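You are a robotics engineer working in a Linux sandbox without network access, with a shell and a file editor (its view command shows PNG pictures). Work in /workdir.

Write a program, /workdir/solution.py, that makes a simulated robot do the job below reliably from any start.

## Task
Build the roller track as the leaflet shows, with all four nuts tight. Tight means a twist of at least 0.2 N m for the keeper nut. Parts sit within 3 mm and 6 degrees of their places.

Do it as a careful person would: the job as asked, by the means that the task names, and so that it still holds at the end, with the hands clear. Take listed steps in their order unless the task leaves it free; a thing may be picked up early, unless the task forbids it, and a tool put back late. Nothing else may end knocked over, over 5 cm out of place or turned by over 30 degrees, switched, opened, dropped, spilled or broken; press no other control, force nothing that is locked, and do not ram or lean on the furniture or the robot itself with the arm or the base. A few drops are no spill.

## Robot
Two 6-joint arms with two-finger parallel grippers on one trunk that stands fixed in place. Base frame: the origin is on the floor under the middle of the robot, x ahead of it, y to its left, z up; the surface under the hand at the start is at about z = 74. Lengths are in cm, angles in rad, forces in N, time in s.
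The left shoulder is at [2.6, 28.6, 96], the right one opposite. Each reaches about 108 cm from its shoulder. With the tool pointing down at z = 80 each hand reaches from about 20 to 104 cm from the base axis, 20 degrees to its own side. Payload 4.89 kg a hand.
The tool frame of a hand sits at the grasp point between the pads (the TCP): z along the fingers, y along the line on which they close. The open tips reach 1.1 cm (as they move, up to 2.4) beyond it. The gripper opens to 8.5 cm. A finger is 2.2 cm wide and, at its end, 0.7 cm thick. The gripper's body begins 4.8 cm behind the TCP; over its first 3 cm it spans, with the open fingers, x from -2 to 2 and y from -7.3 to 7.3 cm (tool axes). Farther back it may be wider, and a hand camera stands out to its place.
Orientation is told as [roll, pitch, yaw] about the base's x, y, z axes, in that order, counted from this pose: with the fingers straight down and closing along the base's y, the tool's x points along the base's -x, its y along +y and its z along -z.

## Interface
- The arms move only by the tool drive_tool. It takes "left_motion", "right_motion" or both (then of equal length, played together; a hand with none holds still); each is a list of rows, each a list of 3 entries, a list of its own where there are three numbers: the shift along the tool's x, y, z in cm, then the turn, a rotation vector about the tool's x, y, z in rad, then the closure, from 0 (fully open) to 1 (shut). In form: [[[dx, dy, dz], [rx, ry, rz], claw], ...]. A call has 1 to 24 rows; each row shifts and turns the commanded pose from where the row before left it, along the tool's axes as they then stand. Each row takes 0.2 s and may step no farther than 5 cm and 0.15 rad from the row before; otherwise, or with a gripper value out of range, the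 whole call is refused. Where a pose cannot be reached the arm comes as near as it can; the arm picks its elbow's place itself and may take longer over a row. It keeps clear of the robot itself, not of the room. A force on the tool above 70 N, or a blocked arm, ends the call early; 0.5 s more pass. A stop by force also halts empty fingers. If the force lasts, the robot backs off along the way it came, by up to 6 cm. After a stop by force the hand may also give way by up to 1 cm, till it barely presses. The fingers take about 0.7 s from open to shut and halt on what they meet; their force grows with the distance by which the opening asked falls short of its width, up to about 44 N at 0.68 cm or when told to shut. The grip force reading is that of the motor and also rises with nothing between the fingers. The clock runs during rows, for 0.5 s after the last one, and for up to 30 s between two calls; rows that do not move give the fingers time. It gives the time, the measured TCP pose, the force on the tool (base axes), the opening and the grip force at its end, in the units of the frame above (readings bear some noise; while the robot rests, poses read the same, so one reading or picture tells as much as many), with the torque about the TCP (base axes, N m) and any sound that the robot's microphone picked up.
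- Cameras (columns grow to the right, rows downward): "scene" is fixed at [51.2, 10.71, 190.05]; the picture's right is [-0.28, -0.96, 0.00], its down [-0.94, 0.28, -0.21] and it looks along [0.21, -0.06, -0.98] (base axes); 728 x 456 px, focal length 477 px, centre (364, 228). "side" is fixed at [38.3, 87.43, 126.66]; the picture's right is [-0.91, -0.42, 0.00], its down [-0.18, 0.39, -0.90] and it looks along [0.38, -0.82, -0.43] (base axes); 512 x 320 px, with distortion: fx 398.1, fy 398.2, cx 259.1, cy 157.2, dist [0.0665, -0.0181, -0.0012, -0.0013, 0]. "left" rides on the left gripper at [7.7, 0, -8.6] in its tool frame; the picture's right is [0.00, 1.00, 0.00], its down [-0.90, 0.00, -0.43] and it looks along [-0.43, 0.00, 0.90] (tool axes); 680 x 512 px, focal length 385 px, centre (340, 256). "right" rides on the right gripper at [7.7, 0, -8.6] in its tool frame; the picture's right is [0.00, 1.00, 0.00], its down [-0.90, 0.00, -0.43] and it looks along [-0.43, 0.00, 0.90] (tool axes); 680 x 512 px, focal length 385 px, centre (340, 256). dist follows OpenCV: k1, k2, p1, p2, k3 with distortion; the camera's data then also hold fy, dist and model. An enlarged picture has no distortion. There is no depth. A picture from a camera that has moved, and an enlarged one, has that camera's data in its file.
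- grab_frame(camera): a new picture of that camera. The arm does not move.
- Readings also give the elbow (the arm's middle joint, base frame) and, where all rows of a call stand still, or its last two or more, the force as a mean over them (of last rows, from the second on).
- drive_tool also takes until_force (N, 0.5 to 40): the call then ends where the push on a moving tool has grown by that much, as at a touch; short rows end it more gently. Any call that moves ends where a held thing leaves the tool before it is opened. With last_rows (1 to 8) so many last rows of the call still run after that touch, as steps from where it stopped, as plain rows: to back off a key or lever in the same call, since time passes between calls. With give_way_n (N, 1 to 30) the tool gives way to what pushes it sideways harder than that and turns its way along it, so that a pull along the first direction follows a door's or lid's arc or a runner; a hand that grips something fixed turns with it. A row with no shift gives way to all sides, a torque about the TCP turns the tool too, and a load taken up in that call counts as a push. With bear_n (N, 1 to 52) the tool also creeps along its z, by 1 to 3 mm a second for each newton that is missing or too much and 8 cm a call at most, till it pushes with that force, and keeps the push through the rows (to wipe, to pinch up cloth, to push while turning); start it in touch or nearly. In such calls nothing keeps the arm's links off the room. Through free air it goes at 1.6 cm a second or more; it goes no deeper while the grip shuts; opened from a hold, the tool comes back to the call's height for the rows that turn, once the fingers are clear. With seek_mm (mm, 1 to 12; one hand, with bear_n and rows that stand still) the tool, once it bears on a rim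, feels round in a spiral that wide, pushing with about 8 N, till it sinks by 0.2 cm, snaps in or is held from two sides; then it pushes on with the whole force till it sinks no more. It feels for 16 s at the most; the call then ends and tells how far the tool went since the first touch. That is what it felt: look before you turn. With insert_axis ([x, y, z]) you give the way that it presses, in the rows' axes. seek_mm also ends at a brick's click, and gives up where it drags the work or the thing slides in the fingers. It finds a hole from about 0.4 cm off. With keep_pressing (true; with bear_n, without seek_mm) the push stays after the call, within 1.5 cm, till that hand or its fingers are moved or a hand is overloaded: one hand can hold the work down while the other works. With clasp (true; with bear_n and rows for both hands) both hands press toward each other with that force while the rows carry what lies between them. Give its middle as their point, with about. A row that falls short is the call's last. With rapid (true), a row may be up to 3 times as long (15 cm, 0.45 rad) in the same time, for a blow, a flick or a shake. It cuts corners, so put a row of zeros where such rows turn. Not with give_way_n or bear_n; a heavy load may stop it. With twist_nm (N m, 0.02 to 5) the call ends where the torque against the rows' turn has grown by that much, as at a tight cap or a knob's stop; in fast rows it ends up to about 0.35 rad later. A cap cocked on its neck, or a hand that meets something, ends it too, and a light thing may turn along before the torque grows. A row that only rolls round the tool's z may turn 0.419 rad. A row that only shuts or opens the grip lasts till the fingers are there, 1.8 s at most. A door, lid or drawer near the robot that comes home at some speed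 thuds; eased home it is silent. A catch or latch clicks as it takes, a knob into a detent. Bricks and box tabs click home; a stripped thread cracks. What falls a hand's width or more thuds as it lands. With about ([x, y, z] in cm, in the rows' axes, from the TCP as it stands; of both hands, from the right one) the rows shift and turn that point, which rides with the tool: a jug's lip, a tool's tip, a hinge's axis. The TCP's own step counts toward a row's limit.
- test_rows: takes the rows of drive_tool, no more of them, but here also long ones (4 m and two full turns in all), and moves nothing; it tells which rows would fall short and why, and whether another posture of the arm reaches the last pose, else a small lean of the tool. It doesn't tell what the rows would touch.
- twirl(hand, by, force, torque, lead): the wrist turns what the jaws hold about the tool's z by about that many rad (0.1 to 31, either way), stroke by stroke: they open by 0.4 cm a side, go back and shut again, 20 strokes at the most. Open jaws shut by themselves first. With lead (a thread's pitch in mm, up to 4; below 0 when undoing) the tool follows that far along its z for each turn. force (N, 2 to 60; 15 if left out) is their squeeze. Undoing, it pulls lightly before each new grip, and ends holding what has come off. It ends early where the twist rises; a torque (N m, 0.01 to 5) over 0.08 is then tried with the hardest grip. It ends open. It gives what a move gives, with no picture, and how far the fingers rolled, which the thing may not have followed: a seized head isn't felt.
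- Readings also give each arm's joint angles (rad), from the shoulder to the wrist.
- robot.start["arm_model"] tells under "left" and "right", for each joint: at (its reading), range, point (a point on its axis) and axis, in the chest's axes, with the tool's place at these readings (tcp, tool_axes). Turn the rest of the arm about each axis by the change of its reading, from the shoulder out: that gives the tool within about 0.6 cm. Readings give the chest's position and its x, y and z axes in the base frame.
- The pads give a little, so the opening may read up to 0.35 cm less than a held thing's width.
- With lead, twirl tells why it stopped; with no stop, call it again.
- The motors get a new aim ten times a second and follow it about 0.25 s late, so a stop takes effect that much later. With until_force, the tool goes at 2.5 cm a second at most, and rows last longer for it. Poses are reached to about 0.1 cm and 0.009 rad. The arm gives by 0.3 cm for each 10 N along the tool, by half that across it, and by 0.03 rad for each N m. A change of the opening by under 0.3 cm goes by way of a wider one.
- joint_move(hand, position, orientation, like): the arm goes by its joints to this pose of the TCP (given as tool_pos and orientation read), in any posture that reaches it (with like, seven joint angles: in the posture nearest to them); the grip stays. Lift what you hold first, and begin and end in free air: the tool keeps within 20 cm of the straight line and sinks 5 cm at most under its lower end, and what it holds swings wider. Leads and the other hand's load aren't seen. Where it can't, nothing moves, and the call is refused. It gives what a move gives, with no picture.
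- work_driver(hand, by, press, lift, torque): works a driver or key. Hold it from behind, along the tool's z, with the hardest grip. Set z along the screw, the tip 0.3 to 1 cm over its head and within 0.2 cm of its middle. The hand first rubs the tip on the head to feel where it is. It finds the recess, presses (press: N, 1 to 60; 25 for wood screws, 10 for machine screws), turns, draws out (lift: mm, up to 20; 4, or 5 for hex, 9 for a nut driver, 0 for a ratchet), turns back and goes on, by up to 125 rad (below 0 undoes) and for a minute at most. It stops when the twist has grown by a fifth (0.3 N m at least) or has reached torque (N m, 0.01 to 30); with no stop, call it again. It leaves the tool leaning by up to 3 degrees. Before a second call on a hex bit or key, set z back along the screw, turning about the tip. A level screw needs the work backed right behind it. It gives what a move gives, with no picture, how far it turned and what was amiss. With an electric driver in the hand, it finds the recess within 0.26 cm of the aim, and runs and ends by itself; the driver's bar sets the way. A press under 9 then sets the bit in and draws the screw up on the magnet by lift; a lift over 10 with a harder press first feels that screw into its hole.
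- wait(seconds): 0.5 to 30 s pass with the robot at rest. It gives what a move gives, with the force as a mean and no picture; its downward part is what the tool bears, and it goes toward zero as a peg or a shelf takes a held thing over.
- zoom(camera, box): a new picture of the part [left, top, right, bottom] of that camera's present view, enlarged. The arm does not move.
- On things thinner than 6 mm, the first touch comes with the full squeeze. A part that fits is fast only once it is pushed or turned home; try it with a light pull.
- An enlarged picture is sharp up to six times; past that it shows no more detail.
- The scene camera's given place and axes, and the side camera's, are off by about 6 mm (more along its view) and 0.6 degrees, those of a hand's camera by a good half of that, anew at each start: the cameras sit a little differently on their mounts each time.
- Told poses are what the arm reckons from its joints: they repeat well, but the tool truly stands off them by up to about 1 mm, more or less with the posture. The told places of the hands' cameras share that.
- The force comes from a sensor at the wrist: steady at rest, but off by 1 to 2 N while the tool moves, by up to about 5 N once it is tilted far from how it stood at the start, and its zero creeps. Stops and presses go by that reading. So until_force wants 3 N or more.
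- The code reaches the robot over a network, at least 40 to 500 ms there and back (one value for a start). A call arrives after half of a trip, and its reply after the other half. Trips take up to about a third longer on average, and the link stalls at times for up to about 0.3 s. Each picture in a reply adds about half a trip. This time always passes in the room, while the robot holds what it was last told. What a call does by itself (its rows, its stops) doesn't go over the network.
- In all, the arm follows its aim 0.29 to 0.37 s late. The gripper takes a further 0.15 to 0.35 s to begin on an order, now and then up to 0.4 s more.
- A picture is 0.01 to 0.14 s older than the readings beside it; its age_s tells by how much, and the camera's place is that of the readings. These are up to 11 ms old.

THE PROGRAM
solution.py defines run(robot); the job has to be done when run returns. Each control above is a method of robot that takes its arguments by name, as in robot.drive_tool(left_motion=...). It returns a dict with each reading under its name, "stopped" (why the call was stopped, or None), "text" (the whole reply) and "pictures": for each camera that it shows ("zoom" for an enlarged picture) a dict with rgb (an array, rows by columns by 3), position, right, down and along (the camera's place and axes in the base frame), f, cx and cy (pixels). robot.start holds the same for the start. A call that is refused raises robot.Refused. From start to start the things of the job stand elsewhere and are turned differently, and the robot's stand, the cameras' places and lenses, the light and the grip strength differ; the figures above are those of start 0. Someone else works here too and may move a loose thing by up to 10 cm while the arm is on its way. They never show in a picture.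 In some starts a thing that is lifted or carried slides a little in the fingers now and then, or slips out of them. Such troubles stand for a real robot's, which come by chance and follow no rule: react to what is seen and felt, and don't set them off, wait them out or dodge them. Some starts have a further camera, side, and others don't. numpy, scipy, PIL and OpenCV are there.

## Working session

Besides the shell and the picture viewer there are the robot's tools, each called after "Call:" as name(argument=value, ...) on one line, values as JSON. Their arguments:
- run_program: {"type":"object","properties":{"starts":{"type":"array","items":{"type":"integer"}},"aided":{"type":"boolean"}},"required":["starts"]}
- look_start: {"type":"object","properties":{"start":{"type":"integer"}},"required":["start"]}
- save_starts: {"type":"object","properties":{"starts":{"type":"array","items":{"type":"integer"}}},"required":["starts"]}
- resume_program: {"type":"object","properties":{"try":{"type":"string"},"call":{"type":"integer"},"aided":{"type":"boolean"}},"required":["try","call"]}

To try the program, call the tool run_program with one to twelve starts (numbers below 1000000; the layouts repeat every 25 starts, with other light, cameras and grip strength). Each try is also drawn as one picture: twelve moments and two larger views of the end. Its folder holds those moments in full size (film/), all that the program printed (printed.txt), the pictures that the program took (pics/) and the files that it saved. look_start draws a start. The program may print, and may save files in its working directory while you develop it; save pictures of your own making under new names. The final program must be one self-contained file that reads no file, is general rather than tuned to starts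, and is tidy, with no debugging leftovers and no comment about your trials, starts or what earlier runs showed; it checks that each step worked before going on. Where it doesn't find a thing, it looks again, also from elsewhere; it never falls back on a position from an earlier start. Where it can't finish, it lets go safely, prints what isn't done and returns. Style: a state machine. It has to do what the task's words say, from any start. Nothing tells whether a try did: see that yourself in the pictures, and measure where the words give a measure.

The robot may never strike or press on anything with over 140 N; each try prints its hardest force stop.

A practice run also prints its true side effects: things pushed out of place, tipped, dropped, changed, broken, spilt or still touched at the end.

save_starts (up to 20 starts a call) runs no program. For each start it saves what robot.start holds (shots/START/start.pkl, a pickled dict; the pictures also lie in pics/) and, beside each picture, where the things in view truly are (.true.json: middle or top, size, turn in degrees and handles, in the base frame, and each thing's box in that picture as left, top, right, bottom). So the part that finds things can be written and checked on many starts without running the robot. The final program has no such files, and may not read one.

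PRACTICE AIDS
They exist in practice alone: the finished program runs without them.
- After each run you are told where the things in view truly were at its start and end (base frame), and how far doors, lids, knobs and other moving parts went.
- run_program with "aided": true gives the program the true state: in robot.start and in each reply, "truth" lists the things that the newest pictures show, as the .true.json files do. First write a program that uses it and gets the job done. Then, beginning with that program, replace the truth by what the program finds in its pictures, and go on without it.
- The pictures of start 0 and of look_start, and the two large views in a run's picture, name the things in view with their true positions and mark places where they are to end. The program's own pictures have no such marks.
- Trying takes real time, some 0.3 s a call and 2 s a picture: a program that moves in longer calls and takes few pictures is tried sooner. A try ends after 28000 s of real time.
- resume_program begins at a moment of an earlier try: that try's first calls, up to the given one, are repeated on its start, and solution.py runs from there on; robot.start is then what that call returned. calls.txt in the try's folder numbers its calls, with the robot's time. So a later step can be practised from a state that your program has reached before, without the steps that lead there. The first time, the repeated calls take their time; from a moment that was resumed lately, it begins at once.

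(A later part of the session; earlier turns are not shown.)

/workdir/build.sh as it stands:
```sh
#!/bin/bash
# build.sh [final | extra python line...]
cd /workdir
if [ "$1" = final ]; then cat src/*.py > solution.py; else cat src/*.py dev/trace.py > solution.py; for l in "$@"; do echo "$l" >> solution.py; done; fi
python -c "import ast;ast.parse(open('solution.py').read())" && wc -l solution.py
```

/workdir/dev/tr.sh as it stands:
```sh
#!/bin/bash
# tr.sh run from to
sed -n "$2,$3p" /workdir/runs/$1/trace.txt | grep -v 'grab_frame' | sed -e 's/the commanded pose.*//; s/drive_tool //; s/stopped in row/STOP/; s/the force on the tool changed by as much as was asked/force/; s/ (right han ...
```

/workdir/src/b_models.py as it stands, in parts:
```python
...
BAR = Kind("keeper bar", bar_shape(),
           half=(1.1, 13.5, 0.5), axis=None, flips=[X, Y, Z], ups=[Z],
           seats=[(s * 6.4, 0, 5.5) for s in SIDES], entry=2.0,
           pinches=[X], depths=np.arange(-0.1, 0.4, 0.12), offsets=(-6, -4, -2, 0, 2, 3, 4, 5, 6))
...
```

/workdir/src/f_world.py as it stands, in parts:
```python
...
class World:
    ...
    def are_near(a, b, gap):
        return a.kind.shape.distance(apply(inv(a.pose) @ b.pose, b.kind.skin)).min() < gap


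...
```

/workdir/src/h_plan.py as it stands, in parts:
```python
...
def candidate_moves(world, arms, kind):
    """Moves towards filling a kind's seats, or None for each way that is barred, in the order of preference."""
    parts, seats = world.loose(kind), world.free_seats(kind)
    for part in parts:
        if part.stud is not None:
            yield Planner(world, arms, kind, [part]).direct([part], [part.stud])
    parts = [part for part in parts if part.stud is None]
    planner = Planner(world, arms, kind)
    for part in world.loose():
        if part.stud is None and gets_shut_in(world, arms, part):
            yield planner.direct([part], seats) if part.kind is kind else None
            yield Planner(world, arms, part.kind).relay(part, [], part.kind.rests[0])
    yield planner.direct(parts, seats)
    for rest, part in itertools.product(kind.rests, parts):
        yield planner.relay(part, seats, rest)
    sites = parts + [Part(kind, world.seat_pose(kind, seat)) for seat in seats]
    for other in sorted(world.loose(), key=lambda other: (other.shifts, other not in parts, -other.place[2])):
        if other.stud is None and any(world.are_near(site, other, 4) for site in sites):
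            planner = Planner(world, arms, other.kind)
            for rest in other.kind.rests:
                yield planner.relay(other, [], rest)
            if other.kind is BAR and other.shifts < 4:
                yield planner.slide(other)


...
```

```bash
cd /workdir && python - <<'E'
def sub(p,a,b):
    s=open(p).read(); assert s.count(a)==1,(p,a,s.count(a)); open(p,'w').write(s.replace(a,b))
sub('src/h_plan.py','''        if other.stud is None and any(world.are_near(site, other, 4) for site in sites):''','''        if other.stud is None and other.shifts < 6 and any(world.are_near(site, other, 4) for site in sites):''')
sub('src/h_plan.py','''            if other.kind is BAR and other.shifts < 4:''','''            if other.kind is BAR:''')
E
./build.sh; cd dev; OPENBLAS_NUM_THREADS=1 timeout 200 python dry.py 7 14 | cut -c1-300
```

```text
2079 solution.py
7 nut>Noner c6.4 t15/15 r3 | 4s
14 bar>0r c5.8 t8/8 r1 | nut>1r c3.6 t5/5 r3 | nut>0r c3.5 t5/5 r3 | nut>2r c4.0 t8/8 r3 | nut>Noner c9.4 t23/23 r3 | nut>3l c4.5 t8/8 r3 | 2s
[0, 0, 0, 0, 0, 0, 0, 0, 0, 0, 0, 0, 0, 0, 0, 0]
MB 133
```

Call:
run_program(starts=[75,77,79,82,89,92,93,94,58,61])

```text
start 75: the program ran to its end; ended at 728 s after 332 calls; force stops 0; side effects: none; picture: runs/011_start75/film.png
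truly, at the start (base frame, cm): bearing block middle [83.3, -38.3, 75.1], turned -164.0 degrees; bearing block middle [69.1, -29.4, 75.1], turned -44.0 degrees; bearing block middle [89.8, -23.5, 75.1], turned -9.0 degrees; bearing block middle [70.7, -38.3, 75.1], turned -17.0 degrees; bearing block middle [77.9, -46.4, 75.1], turned 50.0 degrees; bearing block middle [89.2, -36.6, 75.1], turned 63.0 degrees; track roller middle [73.1, 14.2, 75.9], turned 168.0 degrees; track roller middle [86.5, 32.9, 76.7], turned -90.0 degrees; track roller middle [84.5, 44.6, 75.9], turned -107.0 degrees; keeper bar middle [66.7, -7.4, 74.5], turned -62.0 degrees; guide roller middle [70.6, 26.2, 76.0], turned 70.0 degrees; keeper bar middle [97.4, -8.0, 74.5], turned -99.0 degrees; guide roller middle [62.6, 13.7, 76.0], turned 169.0 degrees; length stop middle [75.6, -29.2, 77.7], turned -175.0 degrees; keeper nut middle [80.3, -28.7, 74.8], turned -48.0 degrees; keeper nut middle [84.4, -23.2, 74.8], turned 75.0 degrees
truly, at the end (base frame, cm): bearing block middle [78.6, 7.5, 77.9], turned -90.0 degrees; bearing block middle [91.4, -7.5, 77.9], turned -90.0 degrees; bearing block middle [91.4, 0.0, 77.9], turned 90.0 degrees; bearing block middle [78.6, 0.0, 77.9], turned -90.0 degrees; bearing block middle [78.6, -7.5, 77.9], turned 90.0 degrees; bearing block middle [91.4, 7.5, 77.9], turned 89.0 degrees; track roller middle [85.1, -7.5, 78.4], turned 90.0 degrees; track roller middle [85.1, 0.0, 78.4], turned -90.0 degrees; track roller middle [85.1, 7.5, 78.4], turned -90.0 degrees; keeper bar middle [91.4, 0.0, 79.5], turned 90.0 degrees; guide roller middle [70.6, 26.2, 76.0], turned 70.0 degrees; keeper bar middle [102.6, 0.4, 74.5], turned -103.0 degrees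; guide roller middle [62.6, 13.7, 76.0], turned 169.0 degrees; length stop middle [75.6, -29.2, 77.7], turned -175.0 degrees; keeper nut middle [80.3, -28.7, 74.8], turned -48.0 degrees; keeper nut middle [84.4, -23.2, 74.8], turned 75.0 degrees
Not done: 1 of the keeper bars not in place.
Not done: 4 of the keeper nuts not in place.
Not done: 2 of the guide rollers not in place.
Not done: 1 of the length stops not in place.
117 keeper bar: the fingers missed it; 470 keeper bar: to be taken afresh
clock 728.1 calls 332 placed 10

start 77: the program ran to its end; ended at 1409 s after 415 calls; force stops 0; side effects: none; picture: runs/011_start77/film.png
truly, at the start (base frame, cm): bearing block middle [69.4, -45.3, 75.1], turned 145.0 degrees; bearing block middle [88.2, -37.3, 75.1], turned 82.0 degrees; bearing block middle [87.0, -27.5, 75.1], turned 73.0 degrees; bearing block middle [79.2, -47.7, 75.1], turned 75.0 degrees; bearing block middle [107.5, -26.3, 75.1], turned 35.0 degrees; bearing block middle [69.8, -28.6, 75.1], turned -84.0 degrees; track roller middle [69.8, 26.1, 75.9], turned -74.0 degrees; track roller middle [86.5, 32.9, 76.7], turned -90.0 degrees; track roller middle [87.5, 44.8, 76.1], turned 94.0 degrees; keeper bar middle [66.8, 3.5, 74.5], turned -88.0 degrees; guide roller middle [61.7, -4.4, 76.0], turned 89.0 degrees; keeper bar middle [73.9, 6.7, 74.5], turned 90.0 degrees; guide roller middle [95.2, 23.2, 76.0], turned 121.0 degrees; length stop middle [100.5, -8.6, 77.7], turned 7.0 degrees; keeper nut middle [99.8, -34.4, 74.8], turned 118.0 degrees; keeper nut middle [100.9, -23.4, 74.8], turned 9.0 degrees
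truly, at the end (base frame, cm): bearing block middle [78.6, -7.5, 77.9], turned -90.0 degrees; bearing block middle [91.4, -7.5, 77.9], turned 90.0 degrees; bearing block middle [91.4, 0.0, 77.9], turned 90.0 degrees; bearing block middle [78.6, 7.5, 77.9], turned 90.0 degrees; bearing block middle [78.6, 0.0, 77.9], turned 90.0 degrees; bearing block middle [91.4, 7.5, 77.9], turned -90.0 degrees; track roller middle [85.0, -7.4, 78.4], turned -90.0 degrees; track roller middle [85.0, -0.1, 78.4], turned -90.0 degrees; track roller middle [84.9, 7.5, 78.4], turned -90.0 degrees; keeper bar middle [78.7, 0.0, 79.5], turned -90.0 degrees; guide roller middle [88.4, 16.5, 80.0], turned 29.0 degrees; keeper bar middle [91.5, 0.1, 79.5], turned 90.0 degrees; guide roller middle [81.6, 16.5, 80.0], turned 31.0 degrees; length stop middle [85.0, -16.2, 78.7], turned 90.0 degrees; keeper nut middle [91.4, -12.0, 80.7], turned 37.0 degrees; keeper nut middle [78.6, -12.0, 80.7], turned 8.0 degrees
252 bearing block: the fingers missed it; 1294 guide roller: something is in the fingers' way
clock 1409.2 calls 415 placed 18

start 79: the program ran to its end; ended at 1588 s after 470 calls; force stops 0; side effects: none; picture: runs/011_start79/film.png
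truly, at the start (base frame, cm): bearing block middle [38.1, -62.6, 75.1], turned 23.0 degrees; bearing block middle [52.6, -83.6, 75.1], turned 28.0 degrees; bearing block middle [46.7, -79.1, 75.1], turned 26.0 degrees; bearing block middle [31.6, -82.4, 75.1], turned -15.0 degrees; bearing block middle [41.1, -67.9, 75.1], turned -34.0 degrees; bearing block middle [33.7, -74.6, 75.1], turned -92.0 degrees; track roller middle [93.9, -42.9, 75.9], turned 50.0 degrees; track roller middle [102.0, -33.5, 75.9], turned -68.0 degrees; track roller middle [84.5, -16.8, 75.9], turned -87.0 degrees; keeper bar middle [50.9, -43.4, 74.5], turned -132.0 degrees; guide roller middle [66.1, -29.4, 76.0], turned 99.0 degrees; keeper bar middle [57.5, -45.4, 74.5], turned -137.0 degrees; guide roller middle [70.8, -24.0, 76.0], turned -147.0 degrees; length stop middle [46.2, -65.1, 77.7], turned -100.0 degrees; keeper nut middle [38.8, -55.2, 74.8], turned -180.0 degrees; keeper nut middle [30.8, -70.4, 74.8], turned -154.0 degrees
truly, at the end (base frame, cm): bearing block middle [66.4, -62.8, 77.9], turned 46.0 degrees; bearing block middle [62.7, -48.5, 77.9], turned 45.0 degrees; bearing block middle [57.4, -53.7, 77.9], turned 45.0 degrees; bearing block middle [68.0, -43.2, 77.9], turned 44.0 degrees; bearing block middle [71.8, -57.5, 77.9], turned 45.0 degrees; bearing block middle [77.0, -52.3, 77.9], turned -135.0 degrees; track roller middle [61.9, -58.3, 78.4], turned 45.0 degrees; track roller middle [72.5, -47.6, 78.4], turned -135.0 degrees; track roller middle [67.3, -53.0, 78.4], turned -135.0 degrees; keeper bar middle [71.7, -57.6, 79.5], turned -135.0 degrees; guide roller middle [81.3, -43.8, 80.0], turned 148.0 degrees; keeper bar middle [62.6, -48.5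, 79.5], turned -135.0 degrees; guide roller middle [76.5, -38.9, 80.0], turned -101.0 degrees; length stop middle [55.7, -64.5, 78.7], turned -135.0 degrees; keeper nut middle [54.2, -57.0, 80.7], turned -157.0 degrees; keeper nut middle [80.2, -49.0, 80.7], turned -92.0 degrees
150 bearing block: it slipped out of the fingers; 318 bearing block: something is in the fingers' way; 344 bearing block: something is in the fingers' way; 370 bearing block: something is in the fingers' way; 578 keeper bar: it slipped out of the fingers; 1173 keeper nut: it didn't get tight
clock 1587.5 calls 470 placed 18

start 82: the program ran to its end; ended at 1580 s after 431 calls; force stops 0; side effects: none; picture: runs/011_start82/film.png
truly, at the start (base frame, cm): bearing block middle [77.5, -45.1, 75.1], turned 158.0 degrees; bearing block middle [75.3, -36.7, 75.1], turned 151.0 degrees; bearing block middle [67.3, -20.7, 75.1], turned 57.0 degrees; bearing block middle [97.2, -6.3, 75.1], turned -173.0 degrees; bearing block middle [100.3, -20.3, 75.1], turned 110.0 degrees; bearing block middle [61.5, -19.1, 75.1], turned -175.0 degrees; track roller middle [74.6, 19.9, 75.9], turned -172.0 degrees; track roller middle [86.7, 27.4, 76.2], turned -5.0 degrees; track roller middle [71.7, 31.5, 75.9], turned 83.0 degrees; keeper bar middle [64.9, 6.1, 74.5], turned -86.0 degrees; guide roller middle [107.2, 20.2, 76.0], turned 124.0 degrees; keeper bar middle [71.4, -3.0, 74.5], turned 80.0 degrees; guide roller middle [66.7, 46.5, 76.0], turned -47.0 degrees; length stop middle [85.6, -24.0, 77.7], turned 66.0 degrees; keeper nut middle [77.2, -32.2, 74.8], turned -1.0 degrees; keeper nut middle [99.6, -13.2, 74.8], turned 162.0 degrees
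truly, at the end (base frame, cm): bearing block middle [78.6, -7.5, 77.9], turned 90.0 degrees; bearing block middle [91.4, 7.5, 77.9], turned 90.0 degrees; bearing block middle [78.6, 0.0, 77.9], turned -90.0 degrees; bearing block middle [91.4, 0.0, 77.9], turned 90.0 degrees; bearing block middle [78.6, 7.5, 77.9], turned 90.0 degrees; track roller middle [85.1, -7.5, 78.4], turned -90.0 degrees; track roller middle [85.0, 0.0, 78.4], turned -90.0 degrees; track roller middle [85.0, 7.5, 78.4], turned 90.0 degrees; keeper bar middle [91.3, 0.1, 79.5], turned -90.0 degrees; guide roller middle [81.6, 16.5, 80.0], turned 49.0 degrees; keeper bar middle [78.5, -0.1, 79.5], turned 90.0 degrees; guide roller middle [88.4, 16.5, 80.0], turned 161.0 degrees; length stop middle [85.0, -16.2, 78.7], turned 90.0 degrees; keeper nut middle [78.6, 12.0, 80.7], turned 49.0 degrees; keeper nut middle [91.4, 12.0, 80.7], turned -141.0 degrees; keeper nut middle [91.4, -12.0, 80.7], turned -42.0 degrees
347 track roller: it slipped out of the fingers; 1424 guide roller: it slipped out of the fingers
clock 1580.2 calls 431 placed 18

start 89: the program ran to its end; ended at 1753 s after 538 calls; force stops 0; side effects: none; picture: runs/011_start89/film.png
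truly, at the start (base frame, cm): bearing block middle [78.3, -40.7, 75.1], turned 133.0 degrees; bearing block middle [83.2, -49.9, 75.1], turned 157.0 degrees; bearing block middle [79.1, -45.4, 75.1], turned -148.0 degrees; bearing block middle [85.6, -36.0, 75.1], turned -110.0 degrees; bearing block middle [62.6, -33.3, 75.1], turned 154.0 degrees; bearing block middle [64.4, -41.6, 75.1], turned -14.0 degrees; track roller middle [64.6, 11.7, 75.9], turned -8.0 degrees; track roller middle [86.5, 22.9, 76.7], turned -90.0 degrees; track roller middle [77.2, 15.7, 75.9], turned -110.0 degrees; keeper bar middle [73.4, 0.5, 74.5], turned -92.0 degrees; guide roller middle [64.8, 24.4, 76.0], turned -169.0 degrees; keeper bar middle [65.2, -14.0, 74.5], turned 86.0 degrees; guide roller middle [82.1, 38.2, 76.0], turned -162.0 degrees; length stop middle [75.9, -34.0, 77.7], turned 114.0 degrees; keeper nut middle [106.9, -31.9, 74.8], turned -115.0 degrees; keeper nut middle [98.7, -30.5, 74.8], turned 15.0 degrees
truly, at the end (base frame, cm): bearing block middle [91.4, -10.0, 77.9], turned 90.0 degrees; bearing block middle [91.4, -17.5, 77.9], turned 90.0 degrees; bearing block middle [78.6, -10.0, 77.9], turned 90.0 degrees; bearing block middle [91.4, -2.5, 77.9], turned -90.0 degrees; bearing block middle [78.6, -2.5, 77.9], turned 90.0 degrees; bearing block middle [78.6, -17.5, 77.9], turned -90.0 degrees; track roller middle [85.1, -17.5, 78.4], turned -90.0 degrees; track roller middle [85.0, -2.6, 78.4], turned 90.0 degrees; track roller middle [85.1, -10.0, 78.4], turned -90.0 degrees; keeper bar middle [78.7, -10.0, 79.5], turned 90.0 degrees; guide roller middle [88.4, 6.5, 80.0], turned 101.0 degrees; keeper bar middle [91.4, -10.1, 79.5], turned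 90.0 degrees; guide roller middle [81.6, 6.5, 80.0], turned 108.0 degrees; length stop middle [85.0, -26.2, 78.7], turned 90.0 degrees; keeper nut middle [78.6, 2.0, 80.7], turned 158.0 degrees; keeper nut middle [78.6, -22.0, 80.7], turned 153.0 degrees
144 bearing block: it slipped out of the fingers; 476 track roller: it slipped out of the fingers; 864 keeper nut: something is in the fingers' way; 889 keeper nut: it slipped out of the fingers; 1409 keeper nut: it slipped out of the fingers
clock 1753.4 calls 538 placed 18

start 92: the program ran to its end; ended at 1515 s after 380 calls; force stops 1, the hardest at 70 N; side effects: none; picture: runs/011_start92/film.png
truly, at the start (base frame, cm): bearing block middle [75.0, -15.2, 75.1], turned -126.0 degrees; bearing block middle [74.2, -40.9, 75.1], turned 27.0 degrees; bearing block middle [79.5, -41.9, 75.1], turned -149.0 degrees; bearing block middle [74.8, -2.1, 75.1], turned -174.0 degrees; bearing block middle [76.8, -60.9, 75.1], turned 94.0 degrees; bearing block middle [66.9, -46.8, 75.1], turned -56.0 degrees; track roller middle [84.9, -6.4, 76.9], turned -20.0 degrees; track roller middle [72.1, 29.2, 75.9], turned 0.0 degrees; track roller middle [94.2, 40.3, 75.9], turned 77.0 degrees; keeper bar middle [65.5, -10.0, 74.5], turned -90.0 degrees; guide roller middle [76.3, 16.7, 76.0], turned 78.0 degrees; keeper bar middle [70.6, -20.1, 74.5], turned -92.0 degrees; guide roller middle [97.2, 10.8, 76.0], turned 99.0 degrees; length stop middle [99.3, -32.4, 77.7], turned 156.0 degrees; keeper nut middle [61.0, -6.2, 74.8], turned -172.0 degrees; keeper nut middle [78.8, -52.2, 74.8], turned -37.0 degrees
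truly, at the end (base frame, cm): bearing block middle [78.6, -2.5, 77.9], turned -90.0 degrees; bearing block middle [91.4, -10.0, 77.9], turned 90.0 degrees; bearing block middle [91.4, -2.5, 77.9], turned -90.0 degrees; bearing block middle [78.6, -17.5, 77.9], turned -90.0 degrees; bearing block middle [78.6, -10.0, 77.9], turned -90.0 degrees; bearing block middle [91.4, -17.5, 77.9], turned -90.0 degrees; track roller middle [85.0, -17.5, 78.4], turned -90.0 degrees; track roller middle [85.1, -2.5, 78.4], turned -90.0 degrees; track roller middle [85.1, -10.0, 78.4], turned 90.0 degrees; keeper bar middle [78.7, -10.0, 79.5], turned -90.0 degrees; guide roller middle [88.4, 6.5, 80.0], turned 2.0 degrees; keeper bar middle [91.4, -10.1, 79.5], turned -90.0 degrees; guide roller middle [81.6, 6.5, 80.0], turned 159.0 degrees; length stop middle [85.0, -26.2, 78.7], turned -90.0 degrees; keeper nut middle [91.4, 2.0, 80.7], turned 139.0 degrees; keeper nut middle [78.6, -22.0, 80.7], turned -6.0 degrees
263 bearing block: the fingers missed it
clock 1515.3 calls 380 placed 18

start 93: the program ran to its end; ended at 1447 s after 369 calls; force stops 0; side effects: none; picture: runs/011_start93/film.png
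truly, at the start (base frame, cm): bearing block middle [96.1, 8.2, 75.1], turned 138.0 degrees; bearing block middle [84.1, -34.2, 75.1], turned -75.0 degrees; bearing block middle [70.3, -14.0, 75.1], turned 11.0 degrees; bearing block middle [90.9, -32.9, 75.1], turned -176.0 degrees; bearing block middle [67.5, -26.4, 75.1], turned -105.0 degrees; bearing block middle [99.6, -47.4, 75.1], turned 167.0 degrees; track roller middle [84.6, 15.8, 76.9], turned -168.0 degrees; track roller middle [77.2, 50.0, 75.9], turned 107.0 degrees; track roller middle [96.9, 25.4, 75.9], turned -169.0 degrees; keeper bar middle [64.9, 3.3, 74.5], turned -79.0 degrees; guide roller middle [71.6, 22.4, 76.0], turned 24.0 degrees; keeper bar middle [72.2, 4.0, 74.5], turned -93.0 degrees; guide roller middle [72.7, 30.0, 76.0], turned 62.0 degrees; length stop middle [100.3, -24.1, 77.7], turned -170.0 degrees; keeper nut middle [77.5, -50.4, 74.8], turned 91.0 degrees; keeper nut middle [72.6, -21.8, 74.8], turned -69.0 degrees
truly, at the end (base frame, cm): bearing block middle [91.4, 0.0, 77.9], turned 90.0 degrees; bearing block middle [91.4, -7.5, 77.9], turned -90.0 degrees; bearing block middle [91.4, 7.5, 77.9], turned 90.0 degrees; bearing block middle [78.6, -7.5, 77.9], turned -90.0 degrees; bearing block middle [78.6, 7.5, 77.9], turned -90.0 degrees; bearing block middle [78.6, 0.0, 77.9], turned -90.0 degrees; track roller middle [85.0, 7.5, 78.4], turned -90.0 degrees; track roller middle [85.0, -7.5, 78.4], turned 90.0 degrees; track roller middle [85.0, 0.1, 78.4], turned -90.0 degrees; keeper bar middle [91.4, 0.0, 79.5], turned -90.0 degrees; guide roller middle [88.4, 16.5, 80.0], turned -66.0 degrees; keeper bar middle [78.6, 0.0, 79.5], turned -90.0 degrees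; guide roller middle [81.6, 16.5, 80.0], turned -28.0 degrees; length stop middle [85.0, -16.2, 78.7], turned -89.0 degrees; keeper nut middle [78.6, -12.0, 80.7], turned 154.0 degrees; keeper nut middle [91.4, 12.0, 80.7], turned -50.0 degrees

clock 1447.3 calls 369 placed 18

start 94: the program ran to its end; ended at 1331 s after 396 calls; force stops 0; side effects: none; picture: runs/011_start94/film.png
truly, at the start (base frame, cm): bearing block middle [97.7, -28.7, 75.1], turned 18.0 degrees; bearing block middle [86.2, -50.8, 75.1], turned 1.0 degrees; bearing block middle [66.5, -55.5, 75.1], turned 173.0 degrees; bearing block middle [103.3, -38.4, 75.1], turned -69.0 degrees; bearing block middle [86.9, -45.0, 75.1], turned -116.0 degrees; bearing block middle [65.4, -50.6, 75.1], turned -158.0 degrees; track roller middle [97.9, -0.2, 75.9], turned 23.0 degrees; track roller middle [81.3, 22.7, 76.6], turned 107.0 degrees; track roller middle [75.4, 39.0, 75.9], turned 100.0 degrees; keeper bar middle [64.2, -6.1, 74.5], turned -83.0 degrees; guide roller middle [75.6, 2.5, 76.0], turned 132.0 degrees; keeper bar middle [71.6, -14.9, 74.5], turned 96.0 degrees; guide roller middle [75.0, 12.3, 76.0], turned 76.0 degrees; length stop middle [67.9, -40.4, 77.7], turned 89.0 degrees; keeper nut middle [76.1, -39.5, 74.8], turned 136.0 degrees; keeper nut middle [68.0, -33.1, 74.8], turned -88.0 degrees
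truly, at the end (base frame, cm): bearing block middle [78.6, -10.0, 77.9], turned 90.0 degrees; bearing block middle [91.4, -10.0, 77.9], turned 90.0 degrees; bearing block middle [91.4, -17.5, 77.9], turned -90.0 degrees; bearing block middle [78.6, -17.5, 77.9], turned -90.0 degrees; bearing block middle [91.4, -2.5, 77.9], turned -90.0 degrees; bearing block middle [78.6, -2.5, 77.9], turned -90.0 degrees; track roller middle [85.1, -2.5, 78.4], turned -90.0 degrees; track roller middle [85.0, -17.4, 78.4], turned 90.0 degrees; track roller middle [85.0, -10.0, 78.4], turned 90.0 degrees; keeper bar middle [78.6, -10.1, 79.5], turned -90.0 degrees; guide roller middle [81.6, 6.5, 80.0], turned -137.0 degrees; keeper bar middle [91.4, -9.9, 79.5], turned 90.0 degrees; guide roller middle [88.4, 6.5, 80.0], turned 1.0 degrees; length stop middle [85.0, -26.2, 78.7], turned 90.0 degrees; keeper nut middle [91.4, -22.0, 80.7], turned 86.0 degrees; keeper nut middle [78.6, 2.0, 80.7], turned -161.0 degrees
103 track roller: the fingers missed it
clock 1331.2 calls 396 placed 18

start 58: the program ran to its end; ended at 1506 s after 380 calls; force stops 0; side effects: none; picture: runs/011_start58/film.png
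truly, at the start (base frame, cm): bearing block middle [70.0, -61.6, 75.1], turned -2.0 degrees; bearing block middle [72.0, -44.7, 75.1], turned -7.0 degrees; bearing block middle [105.9, -39.8, 75.1], turned 175.0 degrees; bearing block middle [80.9, -53.8, 75.1], turned 166.0 degrees; bearing block middle [66.3, -68.6, 75.1], turned -26.0 degrees; bearing block middle [81.7, -46.7, 75.1], turned -111.0 degrees; track roller middle [69.6, 17.6, 75.9], turned -85.0 degrees; track roller middle [70.1, 4.4, 75.9], turned 110.0 degrees; track roller middle [76.2, 32.5, 75.9], turned -159.0 degrees; keeper bar middle [63.5, -19.1, 74.5], turned -85.0 degrees; guide roller middle [93.8, 8.9, 76.0], turned -28.0 degrees; keeper bar middle [71.0, -17.9, 74.5], turned -97.0 degrees; guide roller middle [87.8, 0.9, 76.0], turned -22.0 degrees; length stop middle [86.6, -62.7, 77.7], turned 35.0 degrees; keeper nut middle [91.5, -56.7, 74.8], turned -110.0 degrees; keeper nut middle [89.5, -71.5, 74.8], turned -180.0 degrees
truly, at the end (base frame, cm): bearing block middle [78.6, -27.5, 77.9], turned 90.0 degrees; bearing block middle [78.6, -12.5, 77.9], turned 90.0 degrees; bearing block middle [78.6, -20.0, 77.9], turned -90.0 degrees; bearing block middle [91.4, -27.5, 77.9], turned -90.0 degrees; bearing block middle [91.4, -20.0, 77.9], turned 90.0 degrees; bearing block middle [91.4, -12.5, 77.9], turned -90.0 degrees; track roller middle [85.0, -19.9, 78.4], turned -90.0 degrees; track roller middle [85.1, -27.4, 78.4], turned 90.0 degrees; track roller middle [85.0, -12.5, 78.4], turned -90.0 degrees; keeper bar middle [78.5, -20.0, 79.5], turned -90.0 degrees; guide roller middle [81.5, -3.5, 80.0], turned -59.0 degrees; keeper bar middle [91.5, -20.0, 79.5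], turned -90.0 degrees; guide roller middle [88.4, -3.5, 80.0], turned -127.0 degrees; length stop middle [85.0, -36.2, 78.7], turned 90.0 degrees; keeper nut middle [78.6, -32.0, 80.7], turned -72.0 degrees; keeper nut middle [91.4, -32.0, 80.7], turned 133.0 degrees

clock 1505.5 calls 380 placed 18

start 61: the program ran to its end; ended at 1735 s after 566 calls; force stops 0; side effects: none; picture: runs/011_start61/film.png
truly, at the start (base frame, cm): bearing block middle [68.9, -32.4, 75.1], turned 31.0 degrees; bearing block middle [83.7, -28.3, 75.1], turned -109.0 degrees; bearing block middle [66.8, -44.6, 75.1], turned 170.0 degrees; bearing block middle [88.2, -44.9, 75.1], turned -120.0 degrees; bearing block middle [98.7, -16.0, 75.1], turned 153.0 degrees; bearing block middle [70.7, -17.5, 75.1], turned 170.0 degrees; track roller middle [70.5, 45.2, 75.9], turned -43.0 degrees; track roller middle [86.5, 13.5, 76.9], turned 19.0 degrees; track roller middle [94.4, 46.9, 75.9], turned -71.0 degrees; keeper bar middle [66.0, 4.6, 74.5], turned 105.0 degrees; guide roller middle [106.8, 34.3, 76.0], turned -79.0 degrees; keeper bar middle [73.3, 16.7, 74.5], turned -88.0 degrees; guide roller middle [75.9, 34.3, 76.0], turned -106.0 degrees; length stop middle [93.0, -22.1, 77.7], turned 68.0 degrees; keeper nut middle [102.5, -34.5, 74.8], turned -4.0 degrees; keeper nut middle [75.7, -28.4, 74.8], turned -14.0 degrees
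truly, at the end (base frame, cm): bearing block middle [91.4, -7.5, 77.9], turned 90.0 degrees; bearing block middle [91.4, 7.5, 77.9], turned -90.0 degrees; bearing block middle [78.6, 7.5, 77.9], turned -90.0 degrees; bearing block middle [91.4, 0.0, 77.9], turned -90.0 degrees; bearing block middle [78.6, -7.5, 77.9], turned 90.0 degrees; bearing block middle [78.6, 0.0, 77.9], turned 90.0 degrees; track roller middle [85.1, 0.0, 78.4], turned -90.0 degrees; track roller middle [85.1, 7.5, 78.4], turned 90.0 degrees; track roller middle [85.1, -7.5, 78.4], turned 90.0 degrees; keeper bar middle [91.3, 0.0, 79.5], turned 90.0 degrees; guide roller middle [81.6, 16.5, 80.0], turned -78.0 degrees; keeper bar middle [78.6, 0.0, 79.5], turned -90.0 degrees; guide roller middle [88.4, 16.5, 80.0], turned 165.0 degrees; length stop middle [85.0, -16.2, 78.7], turned 90.0 degrees; keeper nut middle [91.4, 12.0, 80.7], turned 57.0 degrees; keeper nut middle [91.4, -12.0, 80.7], turned -89.0 degrees
104 bearing block: it slipped out of the fingers; 141 bearing block: to be taken afresh; 170 bearing block: something is in the fingers' way; 199 bearing block: it slipped out of the fingers; 238 bearing block: to be taken afresh; 461 track roller: it slipped out of the fingers; 573 track roller: no way to it; 587 track roller: no way to it; 605 track roller: no way to it; 625 track roller: no way to it; 705 keeper bar: it slipped out of the fingers; 777 keeper bar: it slipped out of the fingers
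clock 1735.1 calls 566 placed 18
```

```bash
cd /workdir; grep -n 'keeper bar\|^\*' runs/011_start75/trace.txt | grep -v 'seat \|in place' | cut -c1-170 | head -40
```

```text
56:* 75 found 18 parts
58:[35] approach keeper bar [97.4, -8.1, 74.4] -> None right cost 7.3 w 2.2 room 2 tilt 22/22 hold [-0.0, 6.96, 2.32]
62:    recognise keeper bar True [97.42, -8.03, 74.44] moved [0.122, 0.004] merit 0.64
67:* 117 keeper bar: the fingers missed it
76:    recognise keeper bar True [102.61, 0.44, 74.43] moved [9.935, 0.082] merit 0.68
385:[204] approach keeper bar [66.7, -7.4, 74.4] -> 1 right cost 5.9 w 2.2 room 3 tilt 15/15 hold [0.0, 4.59, 2.19]
389:    recognise keeper bar True [66.58, -7.31, 74.44] moved [0.108, 0.003] merit 0.86
399:    held keeper bar 0.85 shift [-0.192, 0.008, 0.097] turn [-0.004, -0.003, -0.0]
401:* 470 keeper bar: to be taken afresh
406:    held keeper bar 0.82 shift [0.027, -0.005, -0.039] turn [-0.0, 0.002, 0.001]
414:    recognise keeper bar True [70.01, 0.04, 74.44] moved [0.034, 0.008] merit 0.95
415:* 485 keeper bar set down on the table
417:[220] approach keeper bar [70.0, 0.0, 74.4] -> 1 right cost 6.2 w 2.2 room 3 tilt 15/15 hold [0.0, 4.59, 2.19]
420:    recognise keeper bar True [70.01, 0.03, 74.44] moved [0.01, 0.001] merit 0.93
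430:    held keeper bar 0.84 shift [-0.045, 0.011, 0.014] turn [-0.002, 0.005, 0.0]
433:    held keeper bar 0.85 shift [-0.007, 0.003, 0.018] turn [-0.002, -0.001, 0.0]
473:    recognise keeper bar True [102.7, 0.44, 74.44] moved [0.09, 0.001] merit 0.78
506:    recognise keeper bar True [102.55, 0.28, 74.44] moved [0.219, 0.008] merit 0.66
541:    recognise keeper bar True [102.64, 0.28, 74.44] moved [0.089, 0.003] merit 0.78
574:    recognise keeper bar True [102.63, 0.46, 74.42] moved [0.181, 0.004] merit 0.74
```

View /workdir/runs/011_start75/film.png

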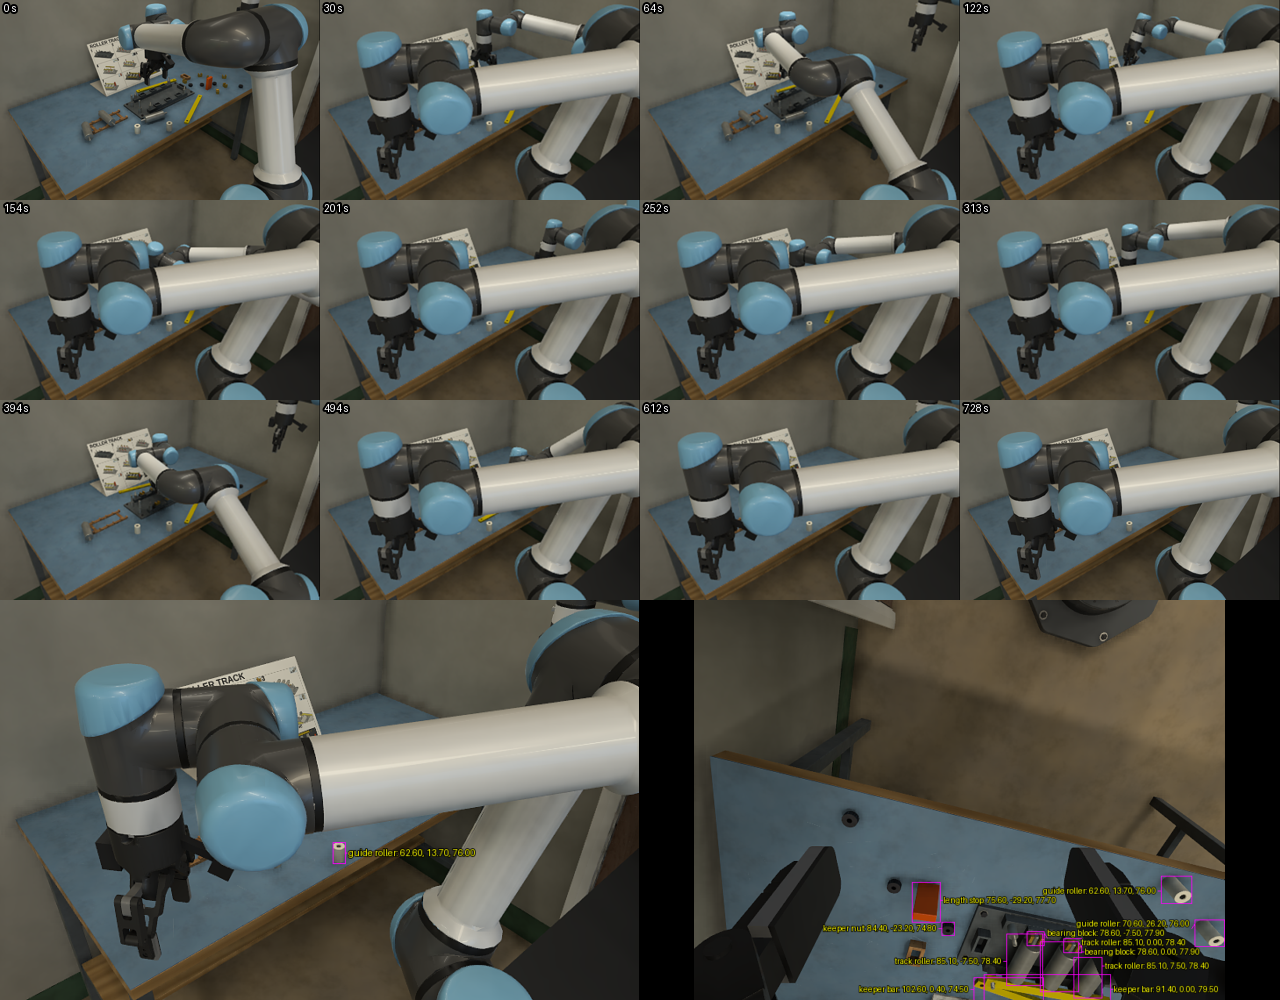

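```bash
cd /workdir && n=$(grep -n '70 N' runs/011_start92/trace.txt | head -1 | cut -d: -f1); sed -n ${n}p runs/011_start92/trace.txt | cut -c1-700; dev/tr.sh 011_start92 $((n-22)) $((n+14)) 220 | grep -v 'seat '; grep -c leant runs/011*/trace.txt
```

```text
  #70 drive_tool r rows 2 claw 1.0 {'bear_n': 10, 'seek_mm': 4, 'insert_axis': [0.01, 0.0, 1.0]} t=175.6 pos [91.32, -9.89, 80.21] F [1.2, 0.3, 0.7] M [0.0, 0.06, 0.03] op 2.59 stopped in row 2 (right hand): the force on the tool passed its limit at 70 N (the readings are from after the stop); the commanded pose is now the measured one {'stops so far': '1, the hardest at 70 N', 'stopped in row 2 (right hand)': 'the force on the tool passed its limit at 70 N (the readings are from after the stop); the commanded pose is now the measured one'}
    recognise bearing block True [74.21, -40.81, 74.98] moved [0.087, 0.0] merit 0.95
[57] grip
  #58 r r6 c0.47 UF t=154.4 pos [74.29, -40.84, 77.3] F [0.0, -0.1, 0.5] op 4.49  
  #59 r r1 c0.47 UF t=155.6 pos [74.21, -40.77, 77.33] F [-0.1, -0.2, 0.2] op 4.49  
    home_in [-0.077, 0.032, 0.065] -> [0.003, -0.038, 0.035] [0.0026, 0.0036, 0.0038]
  #60 r r1 c1.0 t=158.1 pos [74.21, -40.77, 77.33] F [0.2, 0.2, 0.2] op 2.59  
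[60] carry
  #61 r r15 c1.0 t=162.2 pos [91.24, -10.04, 87.15] F [-0.1, -0.4, -0.2] op 2.59  
[61] line_up
    held bearing block 0.76 shift [-0.086, 0.004, 0.018] turn [-0.003, -0.006, 0.009]
  #63 r r6 c1.0 UF t=166.3 pos [91.22, -9.94, 81.54] F [0.0, -0.4, -0.3] op 2.59  
    held bearing block 0.76 shift [0.057, -0.003, -0.029] turn [-0.001, 0.007, -0.005]
  #65 r r1 c1.0 UF t=168.5 pos [91.23, -9.93, 81.54] F [0.1, -0.1, -0.7] op 2.59  
  #66 r r1 c1.0 UF t=169.7 pos [91.33, -9.88, 81.52] F [-0.3, -0.1, -0.4] op 2.59  
  #67 r r1 c1.0 UF t=170.9 pos [91.34, -9.88, 81.52] F [0.0, 0.3, -0.6] op 2.59  
    home_in [0.066, 0.036, -0.044] -> [-0.054, -0.024, -0.024] [0.0013, 0.0018, 0.0035]
[67] insert
  #68 r r4 c1.0 UF t=172.5 pos [91.33, -9.87, 81.01] F [-0.2, -0.3, -0.6] op 2.59 STOP 3: force; 
  #69 r r1 c1.0 t=173.7 pos [91.33, -9.87, 80.98] F [0.0, -0.1, -1.1] op 2.59  
  #70 r r2 c1.0 {'bear_n': 10, 'seek_mm': 4, 'insert_axis': [0.01, 0.0, 1.0]} t=175.6 pos [91.32, -9.89, 80.21] F [1.2, 0.3, 0.7] op 2.59 STOP 2: the force on the tool passed its limit at 70 N (the readings are from afte
  #71 r r1 c1.0 t=176.8 pos [91.32, -9.89, 80.21] F [0.9, 0.2, 0.1] op 2.59  {'stops so far': '1, the hardest at 70 N'}
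    inserted, left 0.06
[71] confirm
  #72 r r1 c0.62 t=178.4 pos [91.32, -9.89, 80.21] F [0.3, 0.2, 0.0] op 3.19  {'stops so far': '1, the hardest at 70 N'}
  #73 r r3 c0.62 t=180.1 pos [91.31, -9.89, 82.64] F [0.2, 0.0, -0.2] op 3.19  {'stops so far': '1, the hardest at 70 N'}
  #74 r r5 c0.62 t=182.1 pos [91.33, -9.86, 85.97] F [0.4, -0.3, 0.4] op 3.19  {'stops so far': '1, the hardest at 70 N'}
* 182 bearing block in place
[75] choose
[75] approach bearing block [66.9, -46.8, 75.0] -> 3 right cost 1.8 w 2.6 room 3 tilt 0/0 hold [0.0, -0.0, 2.39]
  #76 r r12 c0.47 t=188.0 pos [66.85, -46.79, 85.8] F [0.7, 0.5, 0.1] op 4.49  {'stops so far': '1, the hardest at 70 N'}
    recognise bearing block True [66.95, -46.78, 74.98] moved [0.082, 0.0] merit 0.82
runs/011_start58/trace.txt:0
runs/011_start61/trace.txt:0
runs/011_start75/trace.txt:0
runs/011_start77/trace.txt:0
runs/011_start79/trace.txt:0
runs/011_start82/trace.txt:0
runs/011_start89/trace.txt:0
runs/011_start92/trace.txt:0
runs/011_start93/trace.txt:0
runs/011_start94/trace.txt:0
```

```bash
cd /workdir && f=runs/011_start79/trace.txt; n=$(grep -n "fingers' way" $f | head -1 | cut -d: -f1); m=$(grep -n "fingers' way" $f | tail -1 | cut -d: -f1); dev/tr.sh 011_start79 $((n-7)) $((m+40)) 190 | grep -v 'seat \|recognise \(keeper\|length\|guide\|track\)\| c0.0 \|c0.62' | head -70; echo; n=$(grep -n "get tight" $f | head -1 | cut -d: -f1); sed -n "$((n-12)),$((n+50))p" $f | grep -v 'grab_frame\|seat [^k]\|drive_tool' | cut -c1-420
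```

```text
[139] choose
[139] approach bearing block [37.3, -66.5, 74.8] -> None right cost 8.8 w 2.6 room 3 tilt 38/52 hold [1.89, 0.0, 1.45]
  #140 r r18 c0.47 t=313.0 pos [38.62, -65.98, 86.15] F [2.2, -1.6, 0.2] op 4.52  
    recognise bearing block True [37.26, -66.41, 74.75] moved [0.058, 0.004] merit 0.89
[141] grip
  #142 r r6 c0.47 UF t=318.1 pos [38.57, -65.89, 77.64] F [1.9, -1.7, 0.0] op 4.52 STOP 6: force; 
* 318 bearing block: something is in the fingers' way
  #143 r r3 c0.47 t=319.6 pos [38.56, -65.89, 80.15] F [2.0, -1.8, 0.0] op 4.52  
  #144 r r6 c0.47 t=321.7 pos [38.56, -65.88, 86.23] F [1.8, -1.7, 0.1] op 4.52  
[144] search
    recognise bearing block True [37.25, -66.45, 74.77] moved [0.047, 0.001] merit 0.87
[148] choose
[148] approach bearing block [37.3, -66.5, 74.8] -> None right cost 9.2 w 2.6 room 3 tilt 38/52 hold [1.89, 0.0, 1.45]
  #149 r r24 c0.47 t=337.1 pos [38.17, -66.16, 86.37] F [2.1, -1.2, 0.7] op 4.52  
  #150 r r5 c0.47 t=338.9 pos [38.62, -65.91, 85.3] F [2.2, -0.8, 0.8] op 4.52  
    recognise bearing block True [37.21, -66.4, 74.75] moved [0.072, 0.001] merit 0.92
[151] grip
  #152 r r6 c0.47 UF t=343.8 pos [38.52, -65.9, 77.58] F [2.0, -0.9, 0.7] op 4.52 STOP 6: force; 
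* 344 bearing block: something is in the fingers' way
  #153 r r3 c0.47 t=345.3 pos [38.54, -65.91, 80.07] F [1.5, -1.3, 0.2] op 4.52  
  #154 r r6 c0.47 t=347.4 pos [38.56, -65.86, 86.22] F [1.6, -1.3, 0.1] op 4.52  
[154] search
    recognise bearing block True [37.24, -66.45, 74.75] moved [0.062, 0.002] merit 0.85
[158] choose
[158] approach bearing block [37.2, -66.4, 74.8] -> None right cost 9.3 w 2.6 room 3 tilt 38/52 hold [1.89, -0.0, 1.45]
  #159 r r24 c0.47 t=363.2 pos [38.14, -66.2, 86.46] F [1.6, -0.7, 0.6] op 4.52  
  #160 r r5 c0.47 t=365.1 pos [38.58, -65.92, 85.31] F [2.1, -1.2, 0.4] op 4.52  
    recognise bearing block True [37.24, -66.39, 74.75] moved [0.061, 0.003] merit 0.89
[161] grip
  #162 r r6 c0.47 UF t=369.8 pos [38.55, -65.85, 77.65] F [1.3, -1.2, 1.8] op 4.52 STOP 6: force; 
* 370 bearing block: something is in the fingers' way
  #163 r r3 c0.47 t=371.3 pos [38.62, -65.86, 80.24] F [2.2, -1.0, 0.5] op 4.52  
  #164 r r6 c0.47 t=373.4 pos [38.63, -65.85, 86.17] F [1.5, -1.6, 0.6] op 4.52  
[164] search
    recognise bearing block True [37.25, -66.44, 74.75] moved [0.053, 0.008] merit 0.84
[168] choose
[168] approach bearing block [37.2, -66.4, 74.7] -> None right cost 9.6 w 2.6 room 3 tilt 30/60 hold [2.2, 0.0, 1.27]
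  #169 r r24 c0.47 t=389.2 pos [38.12, -66.1, 86.14] F [1.5, -1.3, 0.5] op 4.52  
  #170 r r4 c0.47 t=391.0 pos [38.5, -65.99, 85.26] F [1.7, -1.1, 0.4] op 4.52  
    recognise bearing block True [37.26, -66.4, 74.75] moved [0.046, 0.015] merit 0.91
[171] grip
  #172 r r6 c0.47 UF t=395.7 pos [38.4, -65.94, 76.94] F [1.5, -1.2, 0.6] op 4.52  
    home_in [0.038, 0.005, 0.011] -> [0.038, 0.005, 0.011] [0.003, -0.0004, 0.0015]
  #173 r r1 c1.0 t=397.9 pos [38.41, -65.94, 76.95] F [1.3, -1.3, 0.5] op 2.61  
[173] carry
  #174 r r24 c1.0 t=403.7 pos [56.95, -39.86, 86.45] F [0.7, 0.4, 0.1] op 2.61  
  #175 r r24 c1.0 t=409.4 pos [80.45, -6.95, 86.17] F [0.8, 2.9, 1.6] op 2.61  
  #176 r r1 c1.0 t=410.4 pos [80.46, -6.93, 86.15] F [1.1, 2.8, 1.6] op 2.61  
[176] set_down
    held bearing block 0.87 shift [-0.077, 0.002, 0.041] turn [-0.002, 0.012, -0.008]
  #178 r r12 c1.0 UF t=416.4 pos [80.54, -6.92, 76.41] F [1.5, 3.8, 2.7] op 2.61 STOP 11: force; 
[178] let_go
  #179 r r1 c1.0 t=417.4 pos [80.54, -6.93, 76.41] F [1.0, 3.7, 2.6] op 2.61  
    recognise bearing block True [82.06, -8.46, 75.06] moved [0.035, 0.019] merit 0.82
* 423 bearing block set down on the table
[183] choose

    held keeper nut 0.88 shift [-0.002, -0.001, 0.005] turn [0.002, -0.0, 0.003]
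    home_in [-0.047, 0.035, -0.052] -> [0.053, 0.025, -0.002] [-0.0005, -0.0022, -0.0009]
[365] insert
    inserted, left 0.61
[367] tighten
  #368 twirl r rows 0 claw  {'hand': 'right', 'by': 25, 'torque': 0.35, 'lead': 1.25} t=1143.7 pos [63.46, -66.36, 83.75] F [0.7, -0.1, -0.4] M [0.02, 0.15, 0.01] op 3.63  {'fingers rolled': 18.151, 'strokes': 7}
  #369 twirl r rows 0 claw  {'hand': 'right', 'by': 25, 'torque': 0.35, 'lead': 1.25} t=1172.7 pos [63.7, -66.61, 84.29] F [0.4, 0.3, -0.2] M [-0.03, 0.11, 0.0] op 0.0 the grip shut on nothing {'fingers rolled': 2.269, 'strokes': 2}
* 1173 keeper nut: it didn't get tight
[372] search
    recognise length stop True [46.33, -65.16, 77.72] moved [0.083, 0.041] merit 0.9
    seat keeper nut 0 0.12 [0.03, -0.05, -0.01]
    seat keeper nut 2 0.83 [0.01, -0.04, 0.33]
[376] choose
[376] inspect
[376] choose
[376] approach keeper nut [63.3, -66.1, 81.0] -> 2 right cost 2.1 w 2.6 room 3 tilt 0/0 hold [0.0, -0.0, 1.94]
    seat keeper nut 2 0.91 [0.13, -0.07, 0.05]
    recognise keeper nut True [63.34, -66.21, 80.77] moved [0.299, 0.0] merit 0.91
[378] grip
    home_in [0.002, 0.032, 0.057] -> [0.002, 0.032, 0.057] [0.0002, -0.0025, -0.0015]
[380] tighten
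  #381 twirl r rows 0 claw  {'hand': 'right', 'by': 25, 'torque': 0.35, 'lead': 1.25} t=1266.1 pos [63.25, -66.1, 82.44] F [0.3, 0.5, 0.3] M [-0.1, 0.06, 0.02] op 3.94 the twist at the wrist rose to the torque asked for {'fingers rolled': 17.418, 'strokes': 8}
[381] confirm
    seat keeper nut 2 0.9 [0.01, 0.03, -0.0]
* 1269 keeper nut in place
[384] choose
[384] approach keeper nut [38.9, -55.2, 74.7] -> None right cost 5.7 w 2.6 room 3 tilt 15/15 hold [0.54, 0.0, 2.02]
    recognise keeper nut True [38.76, -55.26, 74.71] moved [0.219, 0.0] merit 0.9
[386] grip
    home_in [-0.041, -0.044, -0.043] -> [0.049, 0.036, -0.053] [0.0047, 0.0006, 0.0018]
[389] carry
[390] set_down
    held keeper nut 0.88 shift [-0.043, -0.005, 0.046] turn [0.0, -0.004, 0.001]
[392] let_go
```

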